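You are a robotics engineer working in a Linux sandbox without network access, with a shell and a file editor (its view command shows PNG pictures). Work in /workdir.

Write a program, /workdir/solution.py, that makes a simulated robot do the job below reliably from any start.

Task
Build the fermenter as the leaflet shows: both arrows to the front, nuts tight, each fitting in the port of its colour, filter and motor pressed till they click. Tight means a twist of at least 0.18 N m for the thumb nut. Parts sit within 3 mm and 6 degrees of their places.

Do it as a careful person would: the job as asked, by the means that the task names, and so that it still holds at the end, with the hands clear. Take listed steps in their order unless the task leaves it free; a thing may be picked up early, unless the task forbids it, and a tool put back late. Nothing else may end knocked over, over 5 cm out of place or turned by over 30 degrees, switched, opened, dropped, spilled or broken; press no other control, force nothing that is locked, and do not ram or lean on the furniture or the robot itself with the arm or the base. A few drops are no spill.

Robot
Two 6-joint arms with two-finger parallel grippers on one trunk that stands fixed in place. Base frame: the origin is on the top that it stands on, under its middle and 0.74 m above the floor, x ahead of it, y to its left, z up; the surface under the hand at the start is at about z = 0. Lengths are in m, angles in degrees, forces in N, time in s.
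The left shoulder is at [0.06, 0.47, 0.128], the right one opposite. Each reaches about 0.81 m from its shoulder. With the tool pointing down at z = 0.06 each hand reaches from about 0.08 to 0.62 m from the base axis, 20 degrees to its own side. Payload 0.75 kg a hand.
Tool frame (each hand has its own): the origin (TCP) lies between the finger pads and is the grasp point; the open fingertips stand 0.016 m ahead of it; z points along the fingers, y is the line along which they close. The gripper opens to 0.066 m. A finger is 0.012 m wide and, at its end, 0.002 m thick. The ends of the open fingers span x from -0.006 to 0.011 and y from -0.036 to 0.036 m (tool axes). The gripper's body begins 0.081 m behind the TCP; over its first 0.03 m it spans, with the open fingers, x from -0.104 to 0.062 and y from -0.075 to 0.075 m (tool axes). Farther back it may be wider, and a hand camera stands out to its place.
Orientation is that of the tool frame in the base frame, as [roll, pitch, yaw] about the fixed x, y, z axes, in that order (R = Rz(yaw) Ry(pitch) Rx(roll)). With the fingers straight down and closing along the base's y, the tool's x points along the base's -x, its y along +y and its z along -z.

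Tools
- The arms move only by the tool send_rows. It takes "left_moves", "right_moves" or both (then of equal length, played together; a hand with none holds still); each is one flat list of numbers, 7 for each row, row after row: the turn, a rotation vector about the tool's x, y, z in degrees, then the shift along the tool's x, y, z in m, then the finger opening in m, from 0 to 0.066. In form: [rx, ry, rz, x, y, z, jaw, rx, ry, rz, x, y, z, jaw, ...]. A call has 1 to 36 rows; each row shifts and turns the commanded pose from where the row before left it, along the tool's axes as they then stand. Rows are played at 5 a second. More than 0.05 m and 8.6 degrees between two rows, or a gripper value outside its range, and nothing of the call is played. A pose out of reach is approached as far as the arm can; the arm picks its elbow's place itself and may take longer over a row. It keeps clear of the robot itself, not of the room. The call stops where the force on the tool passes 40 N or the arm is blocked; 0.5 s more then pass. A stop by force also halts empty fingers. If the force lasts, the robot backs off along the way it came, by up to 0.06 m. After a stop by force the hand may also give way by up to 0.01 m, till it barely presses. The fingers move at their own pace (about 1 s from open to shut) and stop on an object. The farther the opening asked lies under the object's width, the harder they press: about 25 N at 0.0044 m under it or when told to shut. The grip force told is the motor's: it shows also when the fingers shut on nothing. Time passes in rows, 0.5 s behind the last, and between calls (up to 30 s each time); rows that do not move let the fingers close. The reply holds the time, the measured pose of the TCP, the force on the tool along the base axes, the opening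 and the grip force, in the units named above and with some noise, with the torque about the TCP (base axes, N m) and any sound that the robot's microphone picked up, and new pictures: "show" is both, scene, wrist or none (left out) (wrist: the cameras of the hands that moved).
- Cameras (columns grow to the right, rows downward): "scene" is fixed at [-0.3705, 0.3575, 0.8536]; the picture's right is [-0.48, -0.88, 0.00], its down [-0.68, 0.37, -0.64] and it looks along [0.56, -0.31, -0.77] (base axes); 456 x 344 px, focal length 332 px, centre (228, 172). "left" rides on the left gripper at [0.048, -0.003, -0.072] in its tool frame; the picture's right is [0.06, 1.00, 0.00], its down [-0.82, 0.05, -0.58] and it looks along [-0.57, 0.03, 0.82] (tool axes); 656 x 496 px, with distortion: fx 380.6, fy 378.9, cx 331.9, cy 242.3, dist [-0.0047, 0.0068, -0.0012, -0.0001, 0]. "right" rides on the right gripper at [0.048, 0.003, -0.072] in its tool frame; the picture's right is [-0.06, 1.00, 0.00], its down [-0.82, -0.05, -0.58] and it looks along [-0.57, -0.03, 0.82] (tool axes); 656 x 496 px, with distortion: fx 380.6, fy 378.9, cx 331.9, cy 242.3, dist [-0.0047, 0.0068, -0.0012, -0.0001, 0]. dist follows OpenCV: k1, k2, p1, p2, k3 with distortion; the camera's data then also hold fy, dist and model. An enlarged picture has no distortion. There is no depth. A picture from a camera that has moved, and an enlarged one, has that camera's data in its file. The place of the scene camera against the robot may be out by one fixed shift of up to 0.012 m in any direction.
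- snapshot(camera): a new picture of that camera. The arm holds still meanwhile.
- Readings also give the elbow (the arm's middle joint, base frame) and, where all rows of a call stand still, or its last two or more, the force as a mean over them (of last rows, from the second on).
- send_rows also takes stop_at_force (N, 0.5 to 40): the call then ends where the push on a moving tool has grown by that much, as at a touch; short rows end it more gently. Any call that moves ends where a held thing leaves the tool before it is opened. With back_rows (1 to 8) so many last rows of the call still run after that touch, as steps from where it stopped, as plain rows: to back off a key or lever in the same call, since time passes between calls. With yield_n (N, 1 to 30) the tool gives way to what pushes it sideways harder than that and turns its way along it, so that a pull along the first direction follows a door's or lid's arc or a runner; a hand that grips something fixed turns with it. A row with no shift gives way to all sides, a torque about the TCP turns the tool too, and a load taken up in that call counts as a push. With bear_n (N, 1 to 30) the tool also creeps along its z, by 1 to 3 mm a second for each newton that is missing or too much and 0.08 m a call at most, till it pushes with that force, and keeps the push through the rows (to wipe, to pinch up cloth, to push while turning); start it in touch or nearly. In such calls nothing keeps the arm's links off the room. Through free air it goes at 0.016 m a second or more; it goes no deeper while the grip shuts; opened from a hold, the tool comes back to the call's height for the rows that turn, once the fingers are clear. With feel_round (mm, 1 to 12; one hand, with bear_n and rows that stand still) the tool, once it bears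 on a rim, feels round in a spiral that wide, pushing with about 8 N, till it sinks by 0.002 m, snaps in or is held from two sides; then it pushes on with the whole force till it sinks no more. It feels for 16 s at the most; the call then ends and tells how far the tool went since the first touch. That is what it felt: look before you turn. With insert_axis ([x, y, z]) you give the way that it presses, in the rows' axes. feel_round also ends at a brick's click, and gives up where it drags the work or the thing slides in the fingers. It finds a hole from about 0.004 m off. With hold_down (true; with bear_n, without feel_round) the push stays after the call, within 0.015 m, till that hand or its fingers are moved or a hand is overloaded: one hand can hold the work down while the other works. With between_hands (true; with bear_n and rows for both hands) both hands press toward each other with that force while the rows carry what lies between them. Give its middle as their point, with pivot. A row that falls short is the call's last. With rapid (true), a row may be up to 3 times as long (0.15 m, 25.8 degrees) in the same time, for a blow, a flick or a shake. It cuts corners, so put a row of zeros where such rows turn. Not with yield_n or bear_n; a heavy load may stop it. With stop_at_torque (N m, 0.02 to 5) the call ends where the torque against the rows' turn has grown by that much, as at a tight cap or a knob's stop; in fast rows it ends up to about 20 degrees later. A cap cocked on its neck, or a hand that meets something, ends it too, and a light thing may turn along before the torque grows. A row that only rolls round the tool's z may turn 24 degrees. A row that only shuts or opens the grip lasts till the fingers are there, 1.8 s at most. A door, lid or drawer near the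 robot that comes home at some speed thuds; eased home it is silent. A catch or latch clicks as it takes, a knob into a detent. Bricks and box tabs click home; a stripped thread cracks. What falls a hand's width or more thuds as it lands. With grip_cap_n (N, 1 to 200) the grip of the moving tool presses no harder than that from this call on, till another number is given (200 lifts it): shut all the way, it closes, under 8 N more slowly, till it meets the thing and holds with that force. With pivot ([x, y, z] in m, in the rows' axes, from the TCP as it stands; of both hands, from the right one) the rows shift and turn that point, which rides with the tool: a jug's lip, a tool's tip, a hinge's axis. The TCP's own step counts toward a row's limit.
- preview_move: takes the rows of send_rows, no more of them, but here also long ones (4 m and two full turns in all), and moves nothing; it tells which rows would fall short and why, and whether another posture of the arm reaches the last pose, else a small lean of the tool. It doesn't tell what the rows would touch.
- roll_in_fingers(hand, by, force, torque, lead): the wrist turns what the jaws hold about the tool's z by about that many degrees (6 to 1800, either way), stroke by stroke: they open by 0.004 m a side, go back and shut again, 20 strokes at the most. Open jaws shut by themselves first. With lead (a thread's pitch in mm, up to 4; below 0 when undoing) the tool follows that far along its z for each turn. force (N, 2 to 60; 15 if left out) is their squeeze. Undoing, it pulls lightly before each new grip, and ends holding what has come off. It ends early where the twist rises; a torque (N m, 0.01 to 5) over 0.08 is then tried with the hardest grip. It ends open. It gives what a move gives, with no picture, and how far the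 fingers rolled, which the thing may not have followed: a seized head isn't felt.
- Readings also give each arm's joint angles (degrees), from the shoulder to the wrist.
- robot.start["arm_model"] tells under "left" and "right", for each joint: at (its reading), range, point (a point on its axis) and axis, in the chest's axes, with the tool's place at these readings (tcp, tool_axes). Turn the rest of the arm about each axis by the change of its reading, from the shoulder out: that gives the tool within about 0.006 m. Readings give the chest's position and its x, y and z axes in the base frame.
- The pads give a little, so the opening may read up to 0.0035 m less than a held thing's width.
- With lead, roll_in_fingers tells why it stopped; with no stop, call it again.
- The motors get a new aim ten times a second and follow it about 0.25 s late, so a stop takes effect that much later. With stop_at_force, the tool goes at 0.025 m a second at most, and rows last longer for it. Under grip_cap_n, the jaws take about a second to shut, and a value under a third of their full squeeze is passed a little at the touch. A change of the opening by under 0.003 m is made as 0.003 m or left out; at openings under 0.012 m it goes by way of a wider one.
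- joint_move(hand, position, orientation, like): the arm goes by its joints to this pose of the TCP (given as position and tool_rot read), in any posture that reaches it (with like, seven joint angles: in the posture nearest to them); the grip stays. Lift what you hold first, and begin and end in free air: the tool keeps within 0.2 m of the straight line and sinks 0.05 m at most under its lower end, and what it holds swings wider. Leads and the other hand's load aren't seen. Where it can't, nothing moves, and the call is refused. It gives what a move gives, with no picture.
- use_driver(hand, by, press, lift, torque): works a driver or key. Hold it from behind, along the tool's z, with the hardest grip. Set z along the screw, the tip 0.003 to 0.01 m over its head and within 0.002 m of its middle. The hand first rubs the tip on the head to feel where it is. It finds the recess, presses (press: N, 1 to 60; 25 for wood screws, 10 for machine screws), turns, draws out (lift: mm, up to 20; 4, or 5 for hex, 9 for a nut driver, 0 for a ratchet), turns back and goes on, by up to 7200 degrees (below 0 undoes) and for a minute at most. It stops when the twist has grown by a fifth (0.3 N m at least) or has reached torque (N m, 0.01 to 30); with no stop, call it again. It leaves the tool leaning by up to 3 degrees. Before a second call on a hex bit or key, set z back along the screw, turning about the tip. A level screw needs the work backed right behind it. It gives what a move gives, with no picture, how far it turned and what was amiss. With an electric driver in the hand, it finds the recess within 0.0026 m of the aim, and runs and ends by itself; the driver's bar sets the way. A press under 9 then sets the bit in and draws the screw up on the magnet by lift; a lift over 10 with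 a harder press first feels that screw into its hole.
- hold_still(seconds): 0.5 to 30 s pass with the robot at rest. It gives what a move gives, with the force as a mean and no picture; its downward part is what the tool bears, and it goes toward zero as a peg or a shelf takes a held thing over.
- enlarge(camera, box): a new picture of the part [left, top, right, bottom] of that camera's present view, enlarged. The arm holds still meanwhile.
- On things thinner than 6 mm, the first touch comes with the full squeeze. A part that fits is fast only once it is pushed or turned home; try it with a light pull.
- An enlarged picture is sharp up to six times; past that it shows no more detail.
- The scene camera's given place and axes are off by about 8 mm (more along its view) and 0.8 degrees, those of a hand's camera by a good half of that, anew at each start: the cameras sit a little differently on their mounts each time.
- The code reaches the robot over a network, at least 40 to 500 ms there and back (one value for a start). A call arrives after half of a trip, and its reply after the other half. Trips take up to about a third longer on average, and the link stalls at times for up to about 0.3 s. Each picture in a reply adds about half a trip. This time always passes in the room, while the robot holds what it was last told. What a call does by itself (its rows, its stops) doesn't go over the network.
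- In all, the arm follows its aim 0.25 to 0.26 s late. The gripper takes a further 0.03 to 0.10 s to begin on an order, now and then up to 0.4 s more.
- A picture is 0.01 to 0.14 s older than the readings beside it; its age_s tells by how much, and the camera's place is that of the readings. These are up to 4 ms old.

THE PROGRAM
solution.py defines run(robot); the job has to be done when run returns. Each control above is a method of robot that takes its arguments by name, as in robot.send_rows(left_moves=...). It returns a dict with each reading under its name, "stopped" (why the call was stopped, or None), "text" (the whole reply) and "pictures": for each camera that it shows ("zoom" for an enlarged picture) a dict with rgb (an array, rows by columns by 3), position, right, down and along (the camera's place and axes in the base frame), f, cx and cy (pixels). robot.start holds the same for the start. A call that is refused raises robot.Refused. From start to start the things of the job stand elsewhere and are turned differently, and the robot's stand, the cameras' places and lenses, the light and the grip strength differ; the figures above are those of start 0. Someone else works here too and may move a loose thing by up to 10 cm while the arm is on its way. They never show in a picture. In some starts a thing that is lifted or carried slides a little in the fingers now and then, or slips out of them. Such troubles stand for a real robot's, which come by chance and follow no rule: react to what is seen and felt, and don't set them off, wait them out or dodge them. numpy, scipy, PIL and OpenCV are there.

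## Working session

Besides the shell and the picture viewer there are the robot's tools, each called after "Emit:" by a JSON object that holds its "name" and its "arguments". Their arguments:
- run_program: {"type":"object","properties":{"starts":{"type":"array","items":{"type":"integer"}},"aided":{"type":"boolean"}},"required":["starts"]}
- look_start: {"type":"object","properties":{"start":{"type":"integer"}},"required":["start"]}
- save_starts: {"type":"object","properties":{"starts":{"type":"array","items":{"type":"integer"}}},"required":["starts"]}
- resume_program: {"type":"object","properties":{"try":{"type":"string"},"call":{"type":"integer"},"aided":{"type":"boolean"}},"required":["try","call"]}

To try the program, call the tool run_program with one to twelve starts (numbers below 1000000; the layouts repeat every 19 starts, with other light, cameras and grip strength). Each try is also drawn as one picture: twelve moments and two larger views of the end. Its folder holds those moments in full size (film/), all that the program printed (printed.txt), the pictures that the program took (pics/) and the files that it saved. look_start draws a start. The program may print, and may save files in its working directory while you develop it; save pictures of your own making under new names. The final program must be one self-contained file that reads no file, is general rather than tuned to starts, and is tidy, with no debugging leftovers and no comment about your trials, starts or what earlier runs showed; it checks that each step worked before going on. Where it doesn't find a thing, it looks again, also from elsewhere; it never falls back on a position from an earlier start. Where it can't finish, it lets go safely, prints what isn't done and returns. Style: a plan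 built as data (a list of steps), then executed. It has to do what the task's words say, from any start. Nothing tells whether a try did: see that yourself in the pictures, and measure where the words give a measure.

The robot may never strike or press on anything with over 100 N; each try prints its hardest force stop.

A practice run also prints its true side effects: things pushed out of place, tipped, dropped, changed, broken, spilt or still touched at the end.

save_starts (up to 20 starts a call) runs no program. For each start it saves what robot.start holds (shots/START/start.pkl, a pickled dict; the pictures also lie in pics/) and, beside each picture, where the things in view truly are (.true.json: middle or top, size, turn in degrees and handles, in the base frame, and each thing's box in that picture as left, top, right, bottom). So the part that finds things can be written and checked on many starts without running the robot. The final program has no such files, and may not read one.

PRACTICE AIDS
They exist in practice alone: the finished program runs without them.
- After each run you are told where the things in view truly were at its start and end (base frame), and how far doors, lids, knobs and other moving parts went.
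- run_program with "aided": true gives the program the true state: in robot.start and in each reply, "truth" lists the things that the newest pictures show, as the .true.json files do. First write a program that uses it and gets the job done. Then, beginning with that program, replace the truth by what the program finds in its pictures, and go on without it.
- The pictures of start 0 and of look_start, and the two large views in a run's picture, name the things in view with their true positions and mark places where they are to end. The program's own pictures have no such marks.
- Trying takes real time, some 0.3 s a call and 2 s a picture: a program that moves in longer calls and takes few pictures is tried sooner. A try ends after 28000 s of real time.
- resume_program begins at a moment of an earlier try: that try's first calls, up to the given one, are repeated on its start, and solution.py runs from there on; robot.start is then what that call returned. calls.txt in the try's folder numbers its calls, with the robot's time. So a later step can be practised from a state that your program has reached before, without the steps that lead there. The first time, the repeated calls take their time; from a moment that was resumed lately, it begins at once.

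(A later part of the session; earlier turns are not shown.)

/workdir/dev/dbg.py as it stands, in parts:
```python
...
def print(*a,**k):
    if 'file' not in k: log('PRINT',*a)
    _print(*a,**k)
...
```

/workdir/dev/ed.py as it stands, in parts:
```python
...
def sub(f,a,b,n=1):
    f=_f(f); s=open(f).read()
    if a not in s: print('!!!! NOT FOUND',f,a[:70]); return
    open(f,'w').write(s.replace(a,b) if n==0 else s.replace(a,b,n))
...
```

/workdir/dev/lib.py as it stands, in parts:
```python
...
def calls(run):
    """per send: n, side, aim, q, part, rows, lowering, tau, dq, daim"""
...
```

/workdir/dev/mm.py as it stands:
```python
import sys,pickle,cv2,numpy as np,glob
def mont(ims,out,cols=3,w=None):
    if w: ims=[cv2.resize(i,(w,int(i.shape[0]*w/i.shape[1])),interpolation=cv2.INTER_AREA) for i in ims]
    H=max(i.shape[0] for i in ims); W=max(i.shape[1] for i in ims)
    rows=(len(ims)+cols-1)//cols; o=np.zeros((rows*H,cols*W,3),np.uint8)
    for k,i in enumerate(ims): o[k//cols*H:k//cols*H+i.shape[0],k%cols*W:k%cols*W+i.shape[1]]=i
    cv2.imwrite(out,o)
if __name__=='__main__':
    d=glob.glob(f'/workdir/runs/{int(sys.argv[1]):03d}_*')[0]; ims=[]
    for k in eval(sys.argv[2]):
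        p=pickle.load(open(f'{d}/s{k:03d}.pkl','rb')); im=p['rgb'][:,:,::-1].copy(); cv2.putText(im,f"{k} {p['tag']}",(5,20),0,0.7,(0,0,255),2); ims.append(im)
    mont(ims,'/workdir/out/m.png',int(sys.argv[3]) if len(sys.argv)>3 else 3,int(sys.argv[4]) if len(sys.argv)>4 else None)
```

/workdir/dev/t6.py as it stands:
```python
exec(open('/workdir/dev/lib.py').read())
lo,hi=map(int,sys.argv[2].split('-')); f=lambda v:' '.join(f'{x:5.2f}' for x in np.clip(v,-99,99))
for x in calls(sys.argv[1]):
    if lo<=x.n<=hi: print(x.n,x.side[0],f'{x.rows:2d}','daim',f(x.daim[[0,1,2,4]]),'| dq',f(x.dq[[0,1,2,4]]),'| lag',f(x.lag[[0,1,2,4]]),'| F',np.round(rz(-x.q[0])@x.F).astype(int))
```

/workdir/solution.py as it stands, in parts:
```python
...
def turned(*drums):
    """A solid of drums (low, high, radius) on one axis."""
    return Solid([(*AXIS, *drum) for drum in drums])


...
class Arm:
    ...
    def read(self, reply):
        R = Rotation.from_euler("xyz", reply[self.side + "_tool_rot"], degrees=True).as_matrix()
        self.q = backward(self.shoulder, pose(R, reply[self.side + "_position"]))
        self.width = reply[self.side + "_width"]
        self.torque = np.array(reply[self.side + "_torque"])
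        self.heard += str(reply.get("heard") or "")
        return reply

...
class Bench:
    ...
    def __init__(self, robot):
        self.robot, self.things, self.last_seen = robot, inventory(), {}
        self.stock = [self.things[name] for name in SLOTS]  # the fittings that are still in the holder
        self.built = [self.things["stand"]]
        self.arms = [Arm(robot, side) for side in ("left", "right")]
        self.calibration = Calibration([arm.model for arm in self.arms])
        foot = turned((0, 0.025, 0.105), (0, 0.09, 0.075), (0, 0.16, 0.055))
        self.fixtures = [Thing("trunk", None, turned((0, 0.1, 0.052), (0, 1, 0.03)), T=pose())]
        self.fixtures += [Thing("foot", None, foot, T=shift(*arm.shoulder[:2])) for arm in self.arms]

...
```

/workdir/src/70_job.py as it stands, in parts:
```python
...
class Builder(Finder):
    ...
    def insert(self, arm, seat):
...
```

```bash
cd /workdir && cat dev/dbg.py dev/ed.py dev/brief.py
```

```text
# ================================================================== DEV ONLY
import pickle, time, traceback, os
np.set_printoptions(linewidth=200, suppress=True)
class Spy:
    def __init__(s, robot):
        s._r = robot; s.start = robot.start; s.Refused = robot.Refused; s.n = 0; s.last_truth=[]; s.t=0; s.force={}
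        s.f = open('calls.log', 'a'); s.eat(robot.start)
    def eat(s, r):
        if r.get('truth') is not None: s.last_truth = r['truth']
        s.t=r.get('time_s',s.t)
        for side in ('left','right'): s.force[side]=r.get(side+'_contact_force',s.force.get(side))
    def __getattr__(s, name):
        if name.startswith('__'): raise AttributeError(name)
        def f(**k):
            r = getattr(s._r, name)(**k); s.n += 1; s.eat(r)
            kk = {a: (len(b) // 7 if a.endswith('_moves') else b) for a, b in k.items()}
            side = k.get('hand') or k.get('camera') or ('left' if 'left_moves' in k else 'right')
            extra = [l for l in r['text'].split('\n') if not l.startswith(('left', 'right', 'chest', 'time_s','taken','stops so far')) and l.strip()]
            print(s.n, name, kk, {a[len(side)+1:]: r[a] for a in r if a.startswith(side) and 'elbow' not in a and 'joint' not in a}, r['stopped'], extra, file=s.f, flush=True)
            if extra and name=='send_rows': log('  !!',side,str(extra)[:200])
            for cam, p in (r.get('pictures') or {}).items():
                s.pic = dict(p, truth=r.get('truth'), cam=k.get('camera'), n=s.n)
            return r
        return f
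def log(*a):
    print(SPY.n, *a, file=open('log.txt', 'a'))
def fmt(T): return f"p{(T[:3,3]*1000).round(1)} ax{np.degrees(T[:2,2]).round(1)} yaw{heading(T[:3,0]):.1f}"
def dtw(A,B): return (twist(inv(A)@B)*[57.3,57.3,57.3,1e3,1e3,1e3]).round(1)
def patch(cls,name):
    def deco(f):
        old=getattr(cls,name); setattr(cls,name,lambda self,*a,**k: f(lambda *a2,**k2: old(self,*a2,**k2),self,*a,**k))
    return deco
@patch(Bench,'look')
def _(old, self, arm, *a, **k):
    v = old(arm, *a, **k); v.n = SPY.n; v.im = v.rgb[:, :, ::-1].copy(); v.truth=SPY.pic['truth']
    os.makedirs('v', exist_ok=True)
    e = cv2.morphologyEx(v.blind.astype(np.uint8), cv2.MORPH_GRADIENT, np.ones((2, 2))) > 0; v.im[e] = (255, 128, 0)
    cv2.putText(v.im, f"{v.n} {arm.side}", (5, 490), 0, 0.7, (0, 255, 255), 2)
    cv2.imwrite(f'v/{v.n:04d}.jpg', v.im)
    p = dict(SPY.pic); p['rgb'] = cv2.imencode('.png', p['rgb'])[1]
    pickle.dump(dict(pic=p, side=arm.side, q=v.q, state=state_of(self)), open(f'v/{v.n:04d}.pkl', 'wb'))
    return v
def paint(v, shape, fit):
    if not hasattr(v, 'im'): return
    p, px, n, k = v.samples(shape, fit.T)
    if len(p) == 0: return
    off, st = nearest_edges(v, px, n, k, 1)
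    for q, o, s in zip(px, off, st): cv2.circle(v.im, tuple(np.rint(q * 16).astype(int)), 14, (0, 255, 0) if abs(o) < .9 and s > .2 else (0, 0, 255), -1, cv2.LINE_AA, 4)
    cv2.imwrite(f'v/{v.n:04d}.jpg', v.im, [cv2.IMWRITE_JPEG_QUALITY, 90])
NAMES = {'stand': 'fermenter stand', 'holder': 'probe holder', 'leaflet': 'leaflet', 'shaft': 'stirrer shaft', 'plate': 'head plate', 'motor': 'stirrer motor',
         'first nut': 'thumb nut', 'second nut': 'thumb nut', 'yellow': 'temperature probe', 'blue': 'oxygen probe', 'red': 'acidity probe', 'green': 'air pipe', 'condenser': 'condenser', 'filter': 'air filter'}
def terr(thing,T,truth=None):
    c=apply(T,(thing.tip+thing.top)/2*Z) if thing.name not in('holder','stand') else None
    ts=[t for t in (truth or SPY.last_truth or []) if t['name']==NAMES[thing.name]]
    if not ts: return ''
    if c is None: c=np.r_[T[:2,3],ts[0]['centre'][2]+T[2,3]]
    t=min(ts,key=lambda t:norm(c-t['centre']))
    return f"ERR{((c-t['centre'])*1000).round(1)} true{t['centre']} y{t['yaw']:.0f} t{t['tilt']}"
@patch(Bench,'fit')
def _(old, self, view, thing, T, *a, **k):
    f = old(view, thing, T, *a, **k)
    if not getattr(self,'quiet',0):
        paint(view, thing.shape, f)
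        log('  fit', view.arm.side[0], thing.name, f'{f.hits}/{f.count}', fmt(view.place @ f.T), 'd', ((view.place @ f.T - T[0])[:3, 3] * 1000).round(1), terr(thing,view.place@f.T,view.truth))
    return f
@patch(Finder,'spot')
def _(old,self,view,thing):
    self.quiet=1; f=old(view,thing); self.quiet=0
    if f.good(0.55,40): paint(view,thing.shape,f)
    self.spots=getattr(self,'spots','')+f' {view.n}:{f.hits}/{f.count}'*(f.hits>0); return f
@patch(Finder,'locate')
def _(old,self,views,thing,*a,**k):
    self.spots=''; r=old(views,thing,*a,**k)
    log('  locate',thing.name,self.spots,*((fmt(thing.T),'mark',thing.mark,terr(thing,thing.T,[t for v in views for t in v.truth or []])) if r else ('NO',))); return r
@patch(Builder,'fit_in_hand')
def _(old,self,view,arm):
    G=arm.held; f=old(view,arm); paint(view,arm.part.shape,f); N=inv(arm.tool())@view.place@f.T
    log('  hand',view.arm.side[0],arm.part.name,f'{f.hits}/{f.count}',dtw(shift(*PAD),N@inv(G)@shift(*PAD)),'ax',np.degrees((view.place@f.T)[:2,2]).round(1),terr(arm.part,view.place@f.T),'before',terr(arm.part,arm.tool()@G)[:22])
    return f
@patch(Builder,'best_way')
def _(old,self,part,*a):
    t=time.time(); w=old(part,*a)
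    log(' way',part.name,fmt(self.seat_pose(w[2])),f'{self.total:.0f}'+(w[2].host[:1] or 'T'),w[0].side,'tilt',round(np.degrees(np.arctan2(w[1][2,0],-w[1][2,2]))),f'{time.time()-t:.1f}s'); return w
GOAL=None
@patch(Builder,'lower')
def _(old,self,arm,goal,*a,**k):
    global GOAL
    GOAL=goal
    try: r=old(arm,goal,*a,**k)
    finally: GOAL=None
    log(' lowered',r); return r
@patch(Arm,'send')
def _(old,self,rows,**k):
    r=old(rows,**k)
    pickle.dump((SPY.n,self.side,self.aim,self.q,self.part and self.part.name,len(rows),GOAL is not None,SPY.force[self.side]),open('joints.pkl','ab'))
    if GOAL is not None and self.part:
        D=inv(GOAL)@self.tool()@self.held; tip=self.part.tip*Z
        log('   ',traceback.extract_stack()[-4].name[:3],f'tip{((apply(D,tip)-tip)*1000).round(1)} ax{np.degrees(D[:2,2]).round(1)} yaw{heading(D[:3,0]):.1f} F{SPY.force[self.side]} w{self.width}')
    return r
@patch(Arm,'grip')
def _(old,self,jaw,**k):
    r=old(jaw,**k)
    if jaw==0 and k.get('grip_cap_n')!=15: log('  closed',self.width,r[self.side+'_grasp_force'])
    return r
@patch(Arm,'roll')
def _(old,self,a,**k):
    r=old(a,**k)
    if a>0: log('  roll',round(a,1),f'q5 {self.q[5]:.1f} tq {-self.torque@forward(self.shoulder,self.q)[:3,2]:.2f}',np.round(SPY.force[self.side]).astype(int),self.width,f'lag {(self.aim-self.q)[5]:.1f}',nutinfo(self))
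    return r
def nutinfo(arm):
    ts=[t for t in SPY.last_truth or [] if t['name']=='thumb nut']; ps=[t for t in SPY.last_truth or [] if t['name']=='head plate']
    if not ts or not ps: return ''
    p=apply(arm.tool(),PAD); t=min(ts,key=lambda t:norm(p-t['centre']))
    return f"nut {t['yaw']} {((p-t['centre'])*1000).round(0)} plate {ps[0]['centre']} {ps[0]['yaw']}"
@patch(Arm,'press')
def _(old,self,F,*a,**k):
    r=old(F,*a,**k)
    if GOAL is None and F: log('  press',F,fmt(self.tool()@shift(*FINGERTIP)),SPY.force[self.side])
    return r
@patch(Arm,'settle')
def _(old,self,T,point,*a,**k):
    n=SPY.n; relax=self.relax; self.relax=lambda:(log('  !! blocked',(self.miss(T,point)*1000).round(1)),relax())
    try: old(T,point,*a,**k)
    finally: del self.relax
def state_of(b):
    c=b.calibration; ms=c.models; simple=(int,float,bool,str,np.ndarray,type(None),tuple)
    return pickle.dumps(dict(things={n:{k:v for k,v in t.__dict__.items() if isinstance(v,simple) and k not in('hold','radius','tip','top')} for n,t in b.things.items()},
        stock=[t.name for t in b.stock], built=[t.name for t in b.built], arms=[dict({k:v for k,v in a.__dict__.items() if isinstance(v,simple)},part=a.part and a.part.name,model=a.model.__dict__) for a in b.arms],
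        marks=c.marks,cov=c.covariance,sightings=[(ms.index(s[0]),*s[1:]) for s in c.sightings],fingers=[(ms.index(s[0]),*s[1:]) for s in c.finger_fits]))
def restore(b,blob):
    d=pickle.loads(blob); c=b.calibration
    for n,t in d['things'].items(): b.things[n].__dict__.update(t)
    b.built=[b.things[n] for n in d.get('built',['stand'])]; b.stock=[b.things[n] for n in d['stock']]; b.things['holder'].shape=holder_shape(d['stock'])
    for a,s in zip(b.arms,d['arms']):
        a.model.__dict__.update(s.pop('model')); a.__dict__.update(s); a.part=a.part and b.things[a.part]
    c.marks,c.covariance=d['marks'],d['cov']; c.sightings=[(c.models[s[0]],*s[1:]) for s in d['sightings']]; c.finger_fits=[(c.models[s[0]],*s[1:]) for s in d['fingers']]
_perform=perform; _run=run; _print=print; RESUME=None; STOP=None
def print(*a,**k):
    if 'file' not in k: log('PRINT',*a)
    _print(*a,**k)
def perform(b,skill,name):
    global RESUME
    if RESUME:
        if (skill,name)!=RESUME[1]: return True
        n,blob=pickle.load(open(f'/workdir/runs/{RESUME[0]}/state/{skill}_{name}.pkl','rb')); restore(b,blob); SPY.n=n; RESUME=None
    if (skill,name)==STOP: raise StopIteration
    os.makedirs('state',exist_ok=True); pickle.dump((SPY.n,state_of(b)),open(f'state/{skill}_{name}.pkl','wb'))
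    log('STEP',skill,name,f't={SPY.t:.0f} real={time.time()-T0:.0f}')
    return _perform(b,skill,name)
def run(robot):
    global SPY,T0
    SPY=Spy(robot); T0=time.time()
    if RESUME: SPY.start=pickle.load(open(f'/workdir/runs/{RESUME[0]}/start.pkl','rb'))
    pickle.dump(dict(SPY.start),open('start.pkl','wb'))
    try: _run(SPY)
    except StopIteration: pass
    except Exception: log(traceback.format_exc()[-1500:]); print('EXC')
    log('END',f't={SPY.t:.0f} real={time.time()-T0:.0f}')
import glob
def _f(f): return glob.glob(f'/workdir/src/{f}*')[0] if '/' not in f else '/workdir/'+f
def sub(f,a,b,n=1):
    f=_f(f); s=open(f).read()
    if a not in s: print('!!!! NOT FOUND',f,a[:70]); return
    open(f,'w').write(s.replace(a,b) if n==0 else s.replace(a,b,n))
def between(f,a,b,new):
    f=_f(f); s=open(f).read()
    try: i=s.index(a); j=s.index(b,i) if b else len(s)
    except ValueError: print('!!!! NOT FOUND',f,a[:70]); open('/tmp/lost.txt','a').write(new); return
    open(f,'w').write(s[:i]+new+s[j:])
import sys,re,glob
def brief(path):
    out=[];cur=''
    for l in open(path):
        w=l.split()
        if len(w)<2 or not w[0].isdigit(): cur+='\n'+l.rstrip(); continue
        l=re.sub(r"'stops so far[^']*',? ?",'',l); w=l.split()
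        if l.strip().endswith('[]'): continue
        k=w[1]; e=re.search(r'ERR\[(.*?)\]',l); e='('+','.join(f'{float(x):.0f}'.replace('-0','0') for x in e[1].split())+')' if e else ''
        h=re.search(r'(\d+)/(\d+)',l)
        if k in('STEP','END'): out.append(cur); cur=w[0]+' '+' '.join(x for x in w[2:] if '=' not in x)+':'
        elif k=='fit': cur+=f' {w[2]}.{w[3][:3]} {h[0]}{e}'
        elif k=='hand':
            d=[float(x) for x in re.search(r'\[(.*?)\]',l)[1].split()]
            cur+=f' {w[2]}.HAND {h[0]}{e}'+(str([round(x) for x in d]).replace(' ','') if max(map(abs,d))>1.9 else '')
        elif k=='way': cur+=' '+'/'.join([w[-5],w[-4][0],w[-2]])
        elif k=='locate' and 'survey' not in cur: cur+=' loc'+(e or ('+' if 'NO' not in l else '-'))
        elif k=='locate' and 'NO' not in l: cur+=f' {w[2][:3]}{e}'
        elif k=='fol': cur+='.'
        elif k in('pre','press'): cur+='p'
        elif k=='roll': cur+='R' if float(w[2])>10 else ' '+w[6][1:]
        elif k=='lowered': cur+='IN' if w[2]=='True' else f'JAM@{w[0]}'
        elif k=='!!': cur+=' !'+('tq' if 'torque grew' in l else w[0]+' '.join(w[3:])[:70])
        elif k=='PRINT': cur+=f' <<{w[0]} '+l.split('PRINT')[1].split(':')[-1].strip()[:70]+'>>'
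    return out[1:]+[cur]
for p in sys.argv[1].split(','):
    for d in sorted(glob.glob(f'/workdir/runs/{p}'+('' if 'start' in p else '*'))):
        print('==',d.split('/')[-1],open(d+'/log.txt').read().strip().split('\n')[-1][-40:])
        for l in brief(d+'/log.txt'):
            if len(sys.argv)<3 or re.search(sys.argv[2],l): print(l[:int(sys.argv[3]) if len(sys.argv)>3 else 420])
```

```bash
cd /workdir && cat src/*.py dev/dbg.py > solution.py && python -c "import solution" && grep -h "out of reach" runs/027_start34/calls.log | cut -c1-900; grep -l "out of reach" runs/0*/calls.log
```

```text
441 send_rows {'left_moves': 22} {'position': [-0.0915, 0.0811, 0.3269], 'tool_rot': [-173.3, 21.7, 172.1], 'contact_force': [6.5, 10.8, -7.7], 'torque': [-0.2, 0.19, -0.13], 'width': 0.0659, 'grasp_force': 0.0, 'hand out of reach, approached as far as the arm can': "row 19 (row 19: the arm would meet the robot's body; short by 0.027 m and 3.0 degrees)"} None []
runs/016_start14/calls.log
runs/017_start14/calls.log
runs/023_start28/calls.log
runs/027_start34/calls.log
runs/027_start45/calls.log
```

```bash
cd /workdir && python dev/t6.py 027_start34 438-446; for r in 016_start14 023_start28 027_start45; do grep -h "out of reach" runs/$r/calls.log | cut -c1-460 | head -2; done; sed -n '/^4[34][0-9] /p' runs/027_start34/calls.log | cut -c1-150
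```

```text
438 r 18 daim  0.00 -2.81 -23.07 26.47 | dq -0.62 -3.57 -22.08 26.05 | lag  0.61  0.17 -1.08  0.35 | F [-4 -1 -5]
439 r 17 daim 12.81 49.99 -60.97 10.22 | dq 13.57 52.75 -63.01 11.47 | lag -0.15 -2.59  0.95 -0.89 | F [18  0  8]
440 l 22 daim -99.00 52.92 -47.69  2.79 | dq -69.91  9.89 -26.67  1.54 | lag -52.05 42.45 -21.46  1.62 | F [-4  1 -9]
441 l 22 daim  0.00  0.00  0.00  0.00 | dq -51.34 35.83 -21.22  1.80 | lag -0.71  6.63 -0.24 -0.18 | F [-13   0  -8]
444 r  3 daim  0.00 -1.71  4.10 -2.97 | dq -0.06 -1.87  4.34 -3.17 | lag -0.08 -2.42  0.71 -0.70 | F [16  0  5]
445 r  2 daim -0.14 -0.05  0.33 -0.27 | dq -0.06 -0.08  0.41 -0.35 | lag -0.16 -2.40  0.64 -0.62 | F [17  0  7]
446 r  5 daim  0.19 -0.55  3.87 -3.18 | dq -0.01 -0.55  3.89 -3.03 | lag  0.05 -2.41  0.62 -0.76 | F [17 -1  5]
230 send_rows {'right_moves': 1} {'position': [0.1365, -0.0659, 0.1919], 'tool_rot': [177.5, 5.3, -151.2], 'contact_force': [0.1, -1.1, 1.3], 'mean force': [-0.44, -1.76, 1.78], 'torque': [0.06, 0.11, 0.0], 'width': 0.0277, 'grasp_force': 0.0, 'hand out of reach, approached as far as the arm can': "row 1 (row 1: the arm can't take that pose from this posture; short by 0.0 m and 4.0 degrees)"} None []
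259 send_rows {'right_moves': 1} {'position': [0.1379, -0.0241, 0.1952], 'tool_rot': [-176.1, 4.9, -61.4], 'contact_force': [0.5, 4.4, 1.8], 'mean force': [0.37, 3.78, 3.2], 'torque': [-0.32, -0.01, -0.02], 'width': 0.0277, 'grasp_force': 0.0, 'hand out of reach, approached as far as the arm can': "row 1 (row 1: the arm can't take that pose from this posture; short by 0.0 m and 4.0 degrees)"} None []
507 send_rows {'left_moves': 18} {'position': [-0.0874, 0.0724, 0.308], 'tool_rot': [-177.9, 26.8, 164.4], 'contact_force': [6.9, 8.6, -6.3], 'torque': [0.14, 0.08, 0.02], 'width': 0.066, 'grasp_force': 0.0, 'hand out of reach, approached as far as the arm can': "row 17 (row 17: the arm would meet the robot's body; short by 0.007 m and 1.0 degrees)"} None []
592 send_rows {'right_moves': 5} {'position': [0.0351, -0.2964, 0.0729], 'tool_rot': [177.6, -41.5, 22.3], 'contact_force': [-1.8, -0.5, 4.0], 'torque': [-0.12, -0.16, -0.16], 'width': 0.066, 'grasp_force': 0.1, 'hand out of reach, approached as far as the arm can': "row 3 (row 3: the arm would meet the robot's body; short by 0.014 m and 0.0 degrees)"} None []
594 send_rows {'right_moves': 3} {'position': [0.0354, -0.2963, 0.0725], 'tool_rot': [177.6, -41.8, 22.2], 'contact_force': [-0.7, 1.3, 3.3], 'torque': [-0.05, 0.04, -0.07], 'width': 0.052, 'grasp_force': 0.1, 'hand out of reach, approached as far as the arm can': "row 1 (row 1: the arm would meet the robot's body; short by 0.008 m and 0.0 degrees)"} None []
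430 snapshot {'camera': 'right'} {} None []
431 send_rows {'right_moves': 5} {'position': [0.1745, -0.2547, 0.163], 'tool_rot': [180.0, 18.5, -114.1], 'contact_force': [0.0, -0.1, 3.9], 'torque'
432 snapshot {'camera': 'right'} {} None []
433 send_rows {'right_moves': 2} {'position': [0.1741, -0.2539, 0.162], 'tool_rot': [-179.9, 18.2, -113.6], 'contact_force': [-1.0, -3.4, -1.3], 'torq
434 send_rows {'right_moves': 8} {'position': [0.1803, -0.2412, 0.1255], 'tool_rot': [-179.9, 17.9, -113.7], 'contact_force': [0.6, -0.7, 3.0], 'torqu
435 send_rows {'right_moves': 2} {'position': [0.1799, -0.2411, 0.126], 'tool_rot': [180.0, 18.0, -113.7], 'contact_force': [4.0, 5.4, 0.2], 'torque':
436 send_rows {'right_moves': 2} {'position': [0.1792, -0.2414, 0.1254], 'tool_rot': [180.0, 18.0, -113.7], 'contact_force': [2.8, 5.5, 2.7], 'torque'
437 send_rows {'right_moves': 1, 'grip_cap_n': 200} {'position': [0.1787, -0.2414, 0.1247], 'tool_rot': [-179.9, 18.0, -113.7], 'contact_force': [3.9,
438 send_rows {'right_moves': 18} {'position': [0.1805, -0.243, 0.2503], 'tool_rot': [-179.9, 17.6, -113.8], 'contact_force': [-1.6, -4.1, -5.1], 'tor
439 send_rows {'right_moves': 17} {'position': [0.1813, 0.0292, 0.2701], 'tool_rot': [179.6, 17.0, -90.2], 'contact_force': [4.6, 17.3, 7.8], 'torque'
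440 send_rows {'left_moves': 22} {'position': [0.1847, 0.252, 0.4206], 'tool_rot': [-171.5, 18.0, 176.6], 'contact_force': [-0.4, 4.4, -8.6], 'torque'
441 send_rows {'left_moves': 22} {'position': [-0.0915, 0.0811, 0.3269], 'tool_rot': [-173.3, 21.7, 172.1], 'contact_force': [6.5, 10.8, -7.7], 'torqu
442 snapshot {'camera': 'right'} {} None []
443 enlarge {'camera': 'left', 'box': [208, 204, 435, 375]} {} None ['2.89 times; it has an f, cx and cy of its own']
444 send_rows {'right_moves': 3} {'position': [0.1808, 0.0262, 0.2636], 'tool_rot': [179.7, 17.7, -90.3], 'contact_force': [4.6, 15.6, 5.4], 'torque':
445 send_rows {'right_moves': 2} {'position': [0.1815, 0.0261, 0.2621], 'tool_rot': [179.8, 17.7, -90.2], 'contact_force': [5.0, 16.2, 6.9], 'torque':
446 send_rows {'right_moves': 5} {'position': [0.1817, 0.0257, 0.2461], 'tool_rot': [179.9, 17.4, -89.8], 'contact_force': [5.6, 16.1, 4.8], 'torque':
447 send_rows {'right_moves': 11} {'position': [0.1812, 0.0245, 0.1744], 'tool_rot': [-179.7, 18.1, -89.7], 'contact_force': [0.0, -1.2, 2.9], 'torque
448 send_rows {'right_moves': 5} {'position': [0.1814, 0.0245, 0.1712], 'tool_rot': [-179.6, 18.2, -89.2], 'contact_force': [2.1, 10.7, 3.5], 'torque'
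449 send_rows {'right_moves': 5} {'position': [0.1813, 0.0224, 0.1678], 'tool_rot': [-179.4, 17.7, -88.8], 'contact_force': [3.5, 13.5, 8.0], 'torque'
```

View /workdir/start0/pics/000_scene.png

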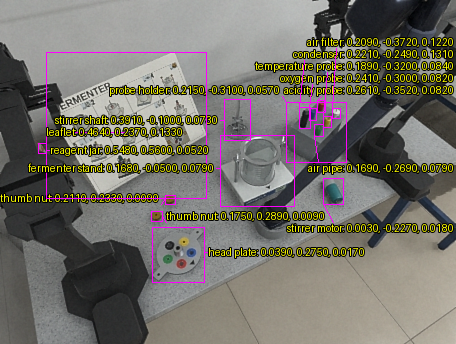

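```bash
cd /workdir && cat dev/lib.py dev/p2.py; cat > /tmp/a.py <<'E'
import sys,glob,pickle,numpy as np
sys.path.insert(0,'/workdir/dev')
import re
rows=[]
for d in sorted(glob.glob('/workdir/runs/02[3-7]*')):
    for l in open(d+'/calls.log'):
        m=re.search(r"'position': \[(.*?)\], 'tool_rot': \[(.*?)\]",l)
        if m:
            p=np.array(eval(m[1])); r=np.hypot(*p[:2])
            if r<0.135: rows.append((round(r,3),d[-11:],l.split()[0],l.split()[2],m[1],m[2],'reach' in l))
for r in sorted(rows)[:40]: print(r)
E
python /tmp/a.py
```

```text
import sys,pickle,glob,os,time
sys.path.insert(0,'/workdir/dev')
for f in sorted(glob.glob('/workdir/src/*.py')): exec(compile(open(f).read(),f,'exec'))
from mm import mont
np.set_printoptions(linewidth=200,suppress=True)
def load(d,k): return pickle.load(open(f'/workdir/runs/{d}/s{k:03d}.pkl','rb'))
def darkfingers(v):
    dark=(v.lab[...,0]<30).astype(np.uint8); n,l=cv2.connectedComponents(dark)
    m=np.isin(l,[x for x in (l[270,10],l[280,645],l[470,60],l[470,610]) if x>0]).astype(np.uint8)
    v.blind=cv2.dilate(m,np.ones((9,9)))>0
def draw(v,shape,T,im=None,sc=1):
    im=cv2.resize(v.rgb[:,:,::-1],None,fx=sc,fy=sc,interpolation=cv2.INTER_CUBIC) if im is None else im
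    p,px,n,k=v.samples(shape,T)
    if len(p)==0: return im
    off,st=nearest_edges(v,px,n,k,1)
    for q,o,s in zip(px,off,st): cv2.circle(im,tuple(np.rint(((q+.5)*sc-.5)*16).astype(int)),16,(0,255,0) if abs(o)<.9 and s>.2 else (0,0,255),-1,cv2.LINE_AA,4)
    return im
def crop(v,shape,T,size=480,text=None):
    p,px,n,k=v.samples(shape,T)
    if len(p)<2: px=np.array([[0,0],v.size])
    lo=px.min(0)-20; hi=px.max(0)+20; c=(lo+hi)/2; h=(hi-lo).max()/2; sc=size/2/h
    im=draw(v,shape,T,sc=sc); im=cv2.getRectSubPix(im,(size,size),tuple((c*sc).tolist()))
    if text: cv2.putText(im,text,(4,16),0,0.55,(255,0,255),2)
    return im
def truth(p,name):
    for t in p['truth']:
        if t['name']==name: return t
import types
def vload(run,n):
    d=pickle.load(open(sorted(glob.glob(f'/workdir/runs/{run}*'))[0]+f'/v/{n:04d}.pkl','rb')); p=d['pic']; p['rgb']=cv2.imdecode(p['rgb'],1)
    v=View(p); v.place=d['place']; v.q=d['q']; m=object.__new__(ArmModel); m.__dict__.update(d['model']); v.model=m
    v.blind=finger_mask(v,m.mount(),d['width']); v.d=d; v.truth=p['truth']; v.n=n; return v
_d=open('/workdir/dev/dbg.py').read()
for _a,_b in (('def fmt','def patch'),('NAMES =','@patch(Bench,\'fit\')'),('def state_of','_perform=')): exec(_d[_d.index(_a):_d.index(_b)])
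SPY=types.SimpleNamespace(last_truth=None)
def rdir(run): return sorted(glob.glob(f'/workdir/runs/{run}' + ('' if 'start' in run else '*')))[0]
def bench(run): return Builder(types.SimpleNamespace(start=pickle.load(open(rdir(run)+'/start.pkl','rb'))))
def vids(run): return [int(f[-8:-4]) for f in sorted(glob.glob(rdir(run)+'/v/*.pkl'))]
def vload(run,n,b=None,state=True):
    b=b or bench(run); d=pickle.load(open(rdir(run)+f'/v/{n:04d}.pkl','rb')); p=d['pic']; p['rgb']=cv2.imdecode(p['rgb'],1)
    s=pickle.loads(d['state'])
    if state: restore(b,d['state'])
    else:
        for a,x in zip(b.arms,s['arms']): a.q,a.width=x['q'],x['width']
    arm=b.arms[d['side']=='right']; b.robot.snapshot=lambda camera:{'pictures':{camera:p}}
    v=b.look(arm); v.truth=p['truth']; v.n=n; v.b=b; return v
import json
def truth_bench(k):
    b=Builder(types.SimpleNamespace(start=pickle.load(open(f'/workdir/shots/{k}/start.pkl','rb'))))
    ts={}
    for f in glob.glob(f'/workdir/shots/{k}/pics/*.true.json'):
        for t in json.load(open(f))['things']:
            if t not in ts.setdefault(t['name'],[]) and not any(o['centre']==t['centre'] for o in ts[t['name']]): ts[t['name']].append(t)
    for n,th in b.things.items():
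        if th in b.stock or NAMES[n] not in ts: continue
        t=ts[NAMES[n]][-(n=='second nut')]
        th.T=pose(rz(t['yaw']),(*t['centre'][:2],0))
        if n=='motor': th.T=pose(rz(t['yaw'])@ry(90),t['centre'])@shift(z=-0.0415)
    if b.things['stand'].T is None: b.things['stand'].T=pose(rz(-90),(0.168,-0.05,0))
    for p in b.stock: p.T=b.things['holder'].T@shift(*SLOTS[p.name],HOLDER_TOP)
    b.ts=ts
    for t in b.things.values(): t.lost=t.T is None
    return b
def show(c):
    for t,row in zip(TILTS,c):
        if np.isfinite(row).any(): print(f'{t:4d}',''.join('.' if not np.isfinite(x) else str(min(9,int(x))) for x in row))
def scatter(series,w=520,h=380,title=''):
    im=np.full((h,w,3),255,np.uint8); P=np.vstack([np.c_[x,y] for x,y in series]); lo,hi=np.percentile(P,0.1,0),np.percentile(P,99.9,0); pad=(hi-lo)*0.05+1e-9; lo-=pad; hi+=pad
    to=lambda p:np.c_[45+(p[:,0]-lo[0])/(hi-lo)[0]*(w-55),h-22-(p[:,1]-lo[1])/(hi-lo)[1]*(h-35)].astype(int)
    for k in (0,1):
        st=10**np.floor(np.log10((hi-lo)[k]/4)); st*=[m for m in(1,2,5,10) if (hi-lo)[k]/st/m<9][0]
        for v in np.arange(np.ceil(lo[k]/st)*st,hi[k],st):
            a,b=lo.copy(),hi.copy(); a[k]=b[k]=v; a,b=to(np.array([a,b])); cv2.line(im,a,b,(215,215,215))
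            cv2.putText(im,f'{round(v,6):g}',(a[0]-12,h-6) if k==0 else (2,a[1]+4),0,0.4,(0,0,0))
    for i,(x,y) in enumerate(series):
        c=cv2.cvtColor(np.uint8([[[i*47%180,255,200]]]),cv2.COLOR_HSV2BGR)[0,0].tolist()
        for p in to(np.c_[x,y]): cv2.circle(im,p,2,c,-1)
    cv2.putText(im,title,(60,12),0,0.45,(0,0,0)); return im
def joints(run):
    f=open(rdir(run)+'/joints.pkl','rb'); J=[]
    while True:
        try: J.append(pickle.load(f))
        except EOFError: return J
import re
def calls(run):
    """per send: n, side, aim, q, part, rows, lowering, tau, dq, daim"""
    C={int(l.split()[0]):l for l in open(rdir(run)+'/calls.log')}; out=[]; last={}
    for n,side,aim,q,part,rows,low,_ in joints(run):
        d=eval(re.search(r"\{'position.*?\}",C[n])[0]); F=np.array(d['contact_force']); p=forward(np.zeros(3),q)[:3,3]
        tau=-joint_twists(np.zeros(3),q).T@np.r_[np.array(d['torque'])+np.cross(p,F),F]
        l=last.get(side,(q,aim,tau)); last[side]=(q,aim,tau)
        out.append(types.SimpleNamespace(n=n,side=side,aim=aim,q=q,part=part,rows=rows,low=low,tau=tau,dq=q-l[0],daim=aim-l[1],dtau=tau-l[2],F=F,w=d['width'],lag=aim-q))
    return out
exec(open('/workdir/dev/lib.py').read())
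order=[n for s,n in PLAN if s=='place']
only=sys.argv[2].split(',') if len(sys.argv)>2 else order
for k in (eval(sys.argv[1]) if len(sys.argv)>1 else range(19)):
    b=truth_bench(k); s=f'{k:2d} y{b.things["stand"].T[1,3]:+.2f} '
    for n in order:
        part,seat=b.things[n],SEATS[n]
        for hop in range(4*(n in only)):
            t=time.time()
            try: arm,take,stop=b.best_way(part,seat)
            except Trouble: s+=' FAIL'; break
            s+=f' {n[:3]} {b.total:.0f}{arm.side[0]}{np.degrees(np.arctan2(take[2,0],-take[2,2])):+.0f}'
            part.T=b.seat_pose(stop)
            if stop is seat: break
            s+=f'->{part.T[:3,3].round(2)}{part.T[:3,2].round(1)} {time.time()-t:.0f}s'
        part.T=b.seat_pose(seat)
    print(s,flush=True)
(np.float64(0.107), '027_start36', '550', "{'left_moves':", '0.0221, 0.1049, 0.2744', '178.3, 26.9, 139.2', False)
(np.float64(0.108), '027_start35', '486', "{'left_moves':", '0.0057, 0.1079, 0.2404', '-179.4, 24.4, 141.2', False)
(np.float64(0.108), '027_start36', '472', "{'left_moves':", '0.0227, 0.1056, 0.2466', '178.5, 27.2, 139.4', False)
(np.float64(0.109), '027_start40', '527', "{'left_moves':", '-0.006, 0.1092, 0.2543', '-178.3, 23.3, 140.9', False)
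(np.float64(0.112), '027_start32', '23', "{'right_moves':", '0.0922, -0.0643, 0.287', '-179.9, 0.2, -163.7', False)
(np.float64(0.112), '027_start48', '451', "{'left_moves':", '-0.0362, 0.1064, 0.2541', '-177.3, 25.7, 172.1', False)
(np.float64(0.113), '023_start28', '507', "{'left_moves':", '-0.0874, 0.0724, 0.308', '-177.9, 26.8, 164.4', True)
(np.float64(0.116), '023_start27', '508', "{'left_moves':", '-0.0461, 0.106, 0.2685', '-178.5, 22.3, 170.0', False)
(np.float64(0.116), '023_start28', '570', "{'left_moves':", '-0.0795, 0.0838, 0.293', '-178.4, 26.9, 153.6', False)
(np.float64(0.117), '027_start35', '520', "{'left_moves':", '-0.0249, 0.1144, 0.2635', '179.6, 24.4, 140.6', False)
(np.float64(0.119), '023_start28', '437', "{'left_moves':", '0.011, 0.1183, 0.2518', '-179.5, 26.4, 142.9', False)
(np.float64(0.119), '027_start38', '508', "{'left_moves':", '0.0445, 0.1101, 0.2517', '-178.0, 26.4, 133.3', False)
(np.float64(0.12), '023_start22', '504', "{'left_moves':", '0.0051, 0.1198, 0.2382', '-179.6, 22.2, 137.8', False)
(np.float64(0.12), '023_start30', '453', "{'left_moves':", '0.002, 0.1197, 0.2529', '-178.8, 23.7, 142.1', False)
(np.float64(0.12), '027_start38', '456', "{'left_moves':", '-0.0419, 0.1125, 0.2772', '-177.6, 26.3, 134.0', False)
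(np.float64(0.121), '027_start36', '616', "{'left_moves':", '-0.0451, 0.1124, 0.2846', '177.8, 28.0, 138.9', False)
(np.float64(0.122), '023_start27', '579', "{'left_moves':", '-0.0501, 0.1113, 0.2529', '-178.9, 22.0, 160.2', False)
(np.float64(0.122), '027_start34', '441', "{'left_moves':", '-0.0915, 0.0811, 0.3269', '-173.3, 21.7, 172.1', True)
(np.float64(0.123), '023_start27', '452', "{'right_moves':", '-0.0081, -0.1226, 0.2663', '-179.6, 23.1, -131.1', False)
(np.float64(0.123), '027_start35', '23', "{'right_moves':", '0.1179, -0.034, 0.306', '176.9, -12.3, 179.8', False)
(np.float64(0.123), '027_start35', '429', "{'left_moves':", '-0.1106, 0.0527, 0.2654', '-179.7, 23.9, 150.9', False)
(np.float64(0.124), '023_start27', '528', "{'right_moves':", '-0.0073, -0.1235, 0.2982', '179.9, 23.1, -131.2', False)
(np.float64(0.124), '027_start33', '400', "{'left_moves':", '-0.1051, 0.0664, 0.2803', '179.7, 23.4, 151.2', False)
(np.float64(0.125), '027_start32', '521', "{'left_moves':", '0.0176, 0.1233, 0.2493', '179.3, 23.2, 142.3', False)
(np.float64(0.125), '027_start33', '451', "{'left_moves':", '0.0084, 0.1251, 0.2526', '180.0, 23.0, 141.1', False)
(np.float64(0.125), '027_start35', '573', "{'left_moves':", '-0.0698, 0.1033, 0.2944', '179.9, 24.5, 151.1', False)
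(np.float64(0.125), '027_start36', '23', "{'right_moves':", '0.1217, -0.029, 0.3083', '176.9, -12.4, 171.3', False)
(np.float64(0.125), '027_start40', '549', "{'left_moves':", '-0.0364, 0.1198, 0.2786', '-179.2, 23.4, 140.2', False)
(np.float64(0.125), '027_start45', '21', "{'right_moves':", '0.1027, -0.0708, 0.2811', '-178.2, 0.5, -163.4', False)
(np.float64(0.125), '027_start45', '494', "{'left_moves':", '0.0093, 0.1245, 0.246', '-179.0, 22.3, 141.0', False)
(np.float64(0.126), '027_start38', '23', "{'right_moves':", '0.1209, -0.0352, 0.3053', '178.5, -8.6, -179.6', False)
(np.float64(0.127), '023_start22', '536', "{'left_moves':", '0.0516, 0.1163, 0.242', '-178.2, 23.1, 128.3', False)
(np.float64(0.127), '023_start30', '479', "{'left_moves':", '0.0489, 0.1171, 0.2513', '-179.0, 24.0, 131.7', False)
(np.float64(0.127), '027_start38', '535', "{'left_moves':", '0.0216, 0.1251, 0.2775', '-178.4, 26.9, 133.5', False)
(np.float64(0.128), '023_start22', '447', "{'left_moves':", '-0.1092, 0.0662, 0.2637', '179.7, 21.3, 147.2', False)
(np.float64(0.128), '023_start28', '383', "{'left_moves':", '-0.1112, 0.0642, 0.2742', '-178.8, 27.1, 153.4', False)
(np.float64(0.128), '027_start38', '583', "{'left_moves':", '-0.0327, 0.1236, 0.306', '-177.5, 25.8, 144.2', False)
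(np.float64(0.129), '027_start34', '575', "{'right_moves':", '-0.0972, -0.0854, 0.2999', '-179.2, 24.6, -160.7', False)
(np.float64(0.129), '027_start40', '461', "{'left_moves':", '-0.1174, 0.0527, 0.2815', '-179.0, 23.1, 150.6', False)
(np.float64(0.13), '023_start27', '600', "{'right_moves':", '-0.0511, -0.1199, 0.2846', '-179.7, 22.9, -141.1', False)
```

```bash
cd /workdir && python - <<'E'
exec(open('/workdir/dev/ed.py').read())
sub('60','turned((0, 0.1, 0.052), (0, 1, 0.03))','turned((0, 0.1, 0.052), (0, 0.43, 0.03), (0.43, 1, 0.05))')
E
cat src/*.py dev/dbg.py > solution.py && python -c "import solution"
```

```text
(no output)
```

Emit:
{"name": "run_program", "arguments": {"starts": [31,43], "aided": true}}

```text
start 31: the program ran to its end; ended at 1149 s after 569 calls; force stops 0; side effects: none; picture: runs/033_start31/film.png
truly, at the start (base frame, m): stirrer shaft middle [0.196, 0.166, 0.073], turned -47.0 degrees; head plate middle [0.037, 0.25, 0.017], turned -99.0 degrees; acidity probe middle [0.353, -0.384, 0.082], turned -83.0 degrees; oxygen probe middle [0.346, -0.33, 0.082], turned -83.0 degrees; temperature probe middle [0.29, -0.337, 0.084], turned -83.0 degrees; air pipe middle [0.284, -0.282, 0.079], turned -83.0 degrees; condenser middle [0.339, -0.275, 0.131], turned -83.0 degrees; thumb nut middle [0.151, 0.304, 0.009], turned -18.0 degrees; thumb nut middle [0.201, 0.284, 0.009], turned -112.0 degrees; air filter middle [0.297, -0.391, 0.122], turned 97.0 degrees; stirrer motor middle [0.055, -0.258, 0.018], turned -122.0 degrees; probe holder middle [0.318, -0.333, 0.057], turned -83.0 degrees; reagent jar cap middle [0.548, 0.56, 0.098], turned -75.0 degrees; reagent jar middle [0.548, 0.56, 0.052],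 turned -75.0 degrees; fermenter stand middle [0.168, -0.05, 0.079], turned -90.0 degrees
truly, at the end (base frame, m): stirrer shaft middle [0.168, -0.049, 0.109], turned -56.0 degrees; head plate middle [0.168, -0.049, 0.155], turned -91.0 degrees; acidity probe middle [0.14, -0.029, 0.124], turned 29.0 degrees; oxygen probe middle [0.141, -0.069, 0.124], turned -90.0 degrees; temperature probe middle [0.178, -0.081, 0.126], turned 0.0 degrees; air pipe middle [0.179, -0.017, 0.121], turned -61.0 degrees; condenser middle [0.203, -0.049, 0.173], turned -41.0 degrees; thumb nut middle [0.168, 0.028, 0.154], turned -94.0 degrees; thumb nut middle [0.168, -0.128, 0.155], turned 65.0 degrees; air filter middle [0.179, -0.017, 0.194], turned -171.0 degrees; stirrer motor middle [0.168, -0.049, 0.204], turned 78.0 degrees; probe holder middle [0.318, -0.333, 0.057], turned -83.0 degrees; reagent jar middle [0.548, 0.56, 0.052], turned -75.0 degrees
The fermenter is built.

start 43: the program ran to its end; ended at 1119 s after 584 calls; force stops 0; side effects: none; picture: runs/033_start43/film.png
truly, at the start (base frame, m): stirrer shaft middle [0.191, 0.284, 0.073], turned -65.0 degrees; head plate middle [0.018, 0.277, 0.017], turned -114.0 degrees; acidity probe middle [0.332, -0.281, 0.082], turned -72.0 degrees; oxygen probe middle [0.314, -0.229, 0.082], turned -72.0 degrees; temperature probe middle [0.261, -0.247, 0.084], turned -72.0 degrees; air pipe middle [0.244, -0.195, 0.079], turned -72.0 degrees; condenser middle [0.297, -0.177, 0.131], turned -72.0 degrees; thumb nut middle [0.184, 0.4, 0.009], turned 147.0 degrees; thumb nut middle [0.24, 0.378, 0.009], turned 77.0 degrees; air filter middle [0.278, -0.299, 0.122], turned 108.0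 degrees; stirrer motor middle [0.095, -0.184, 0.018], turned 106.0 degrees; probe holder middle [0.288, -0.238, 0.057], turned -72.0 degrees; fermenter stand middle [0.168, 0.05, 0.079], turned -90.0 degrees; leaflet middle [0.452, 0.331, 0.133], turned -76.0 degrees
truly, at the end (base frame, m): stirrer shaft middle [0.168, 0.051, 0.109], turned -84.0 degrees; head plate middle [0.167, 0.051, 0.155], turned -90.0 degrees; acidity probe middle [0.139, 0.071, 0.124], turned -90.0 degrees; oxygen probe middle [0.14, 0.032, 0.124], turned -49.0 degrees; temperature probe middle [0.177, 0.019, 0.126], turned -10.0 degrees; air pipe middle [0.178, 0.083, 0.121], turned 69.0 degrees; condenser middle [0.201, 0.051, 0.173], turned -40.0 degrees; thumb nut middle [0.168, -0.027, 0.155], turned 100.0 degrees; thumb nut middle [0.168, 0.129, 0.154], turned -27.0 degrees; air filter middle [0.178, 0.083, 0.194], turned 180.0 degrees; stirrer motor middle [0.167, 0.051, 0.204], turned -79.0 degrees; leaflet middle [0.452, 0.331, 0.133], turned -76.0 degrees; probe holder middle [0.288, -0.238, 0.057], turned -72.0 degrees; reagent jar cap middle [0.548, 0.66, 0.098], turned -75.0 degrees; glass slide carton middle [0.548, -0.53, 0.014], turned -83.0 degrees
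The fermenter is built.
```

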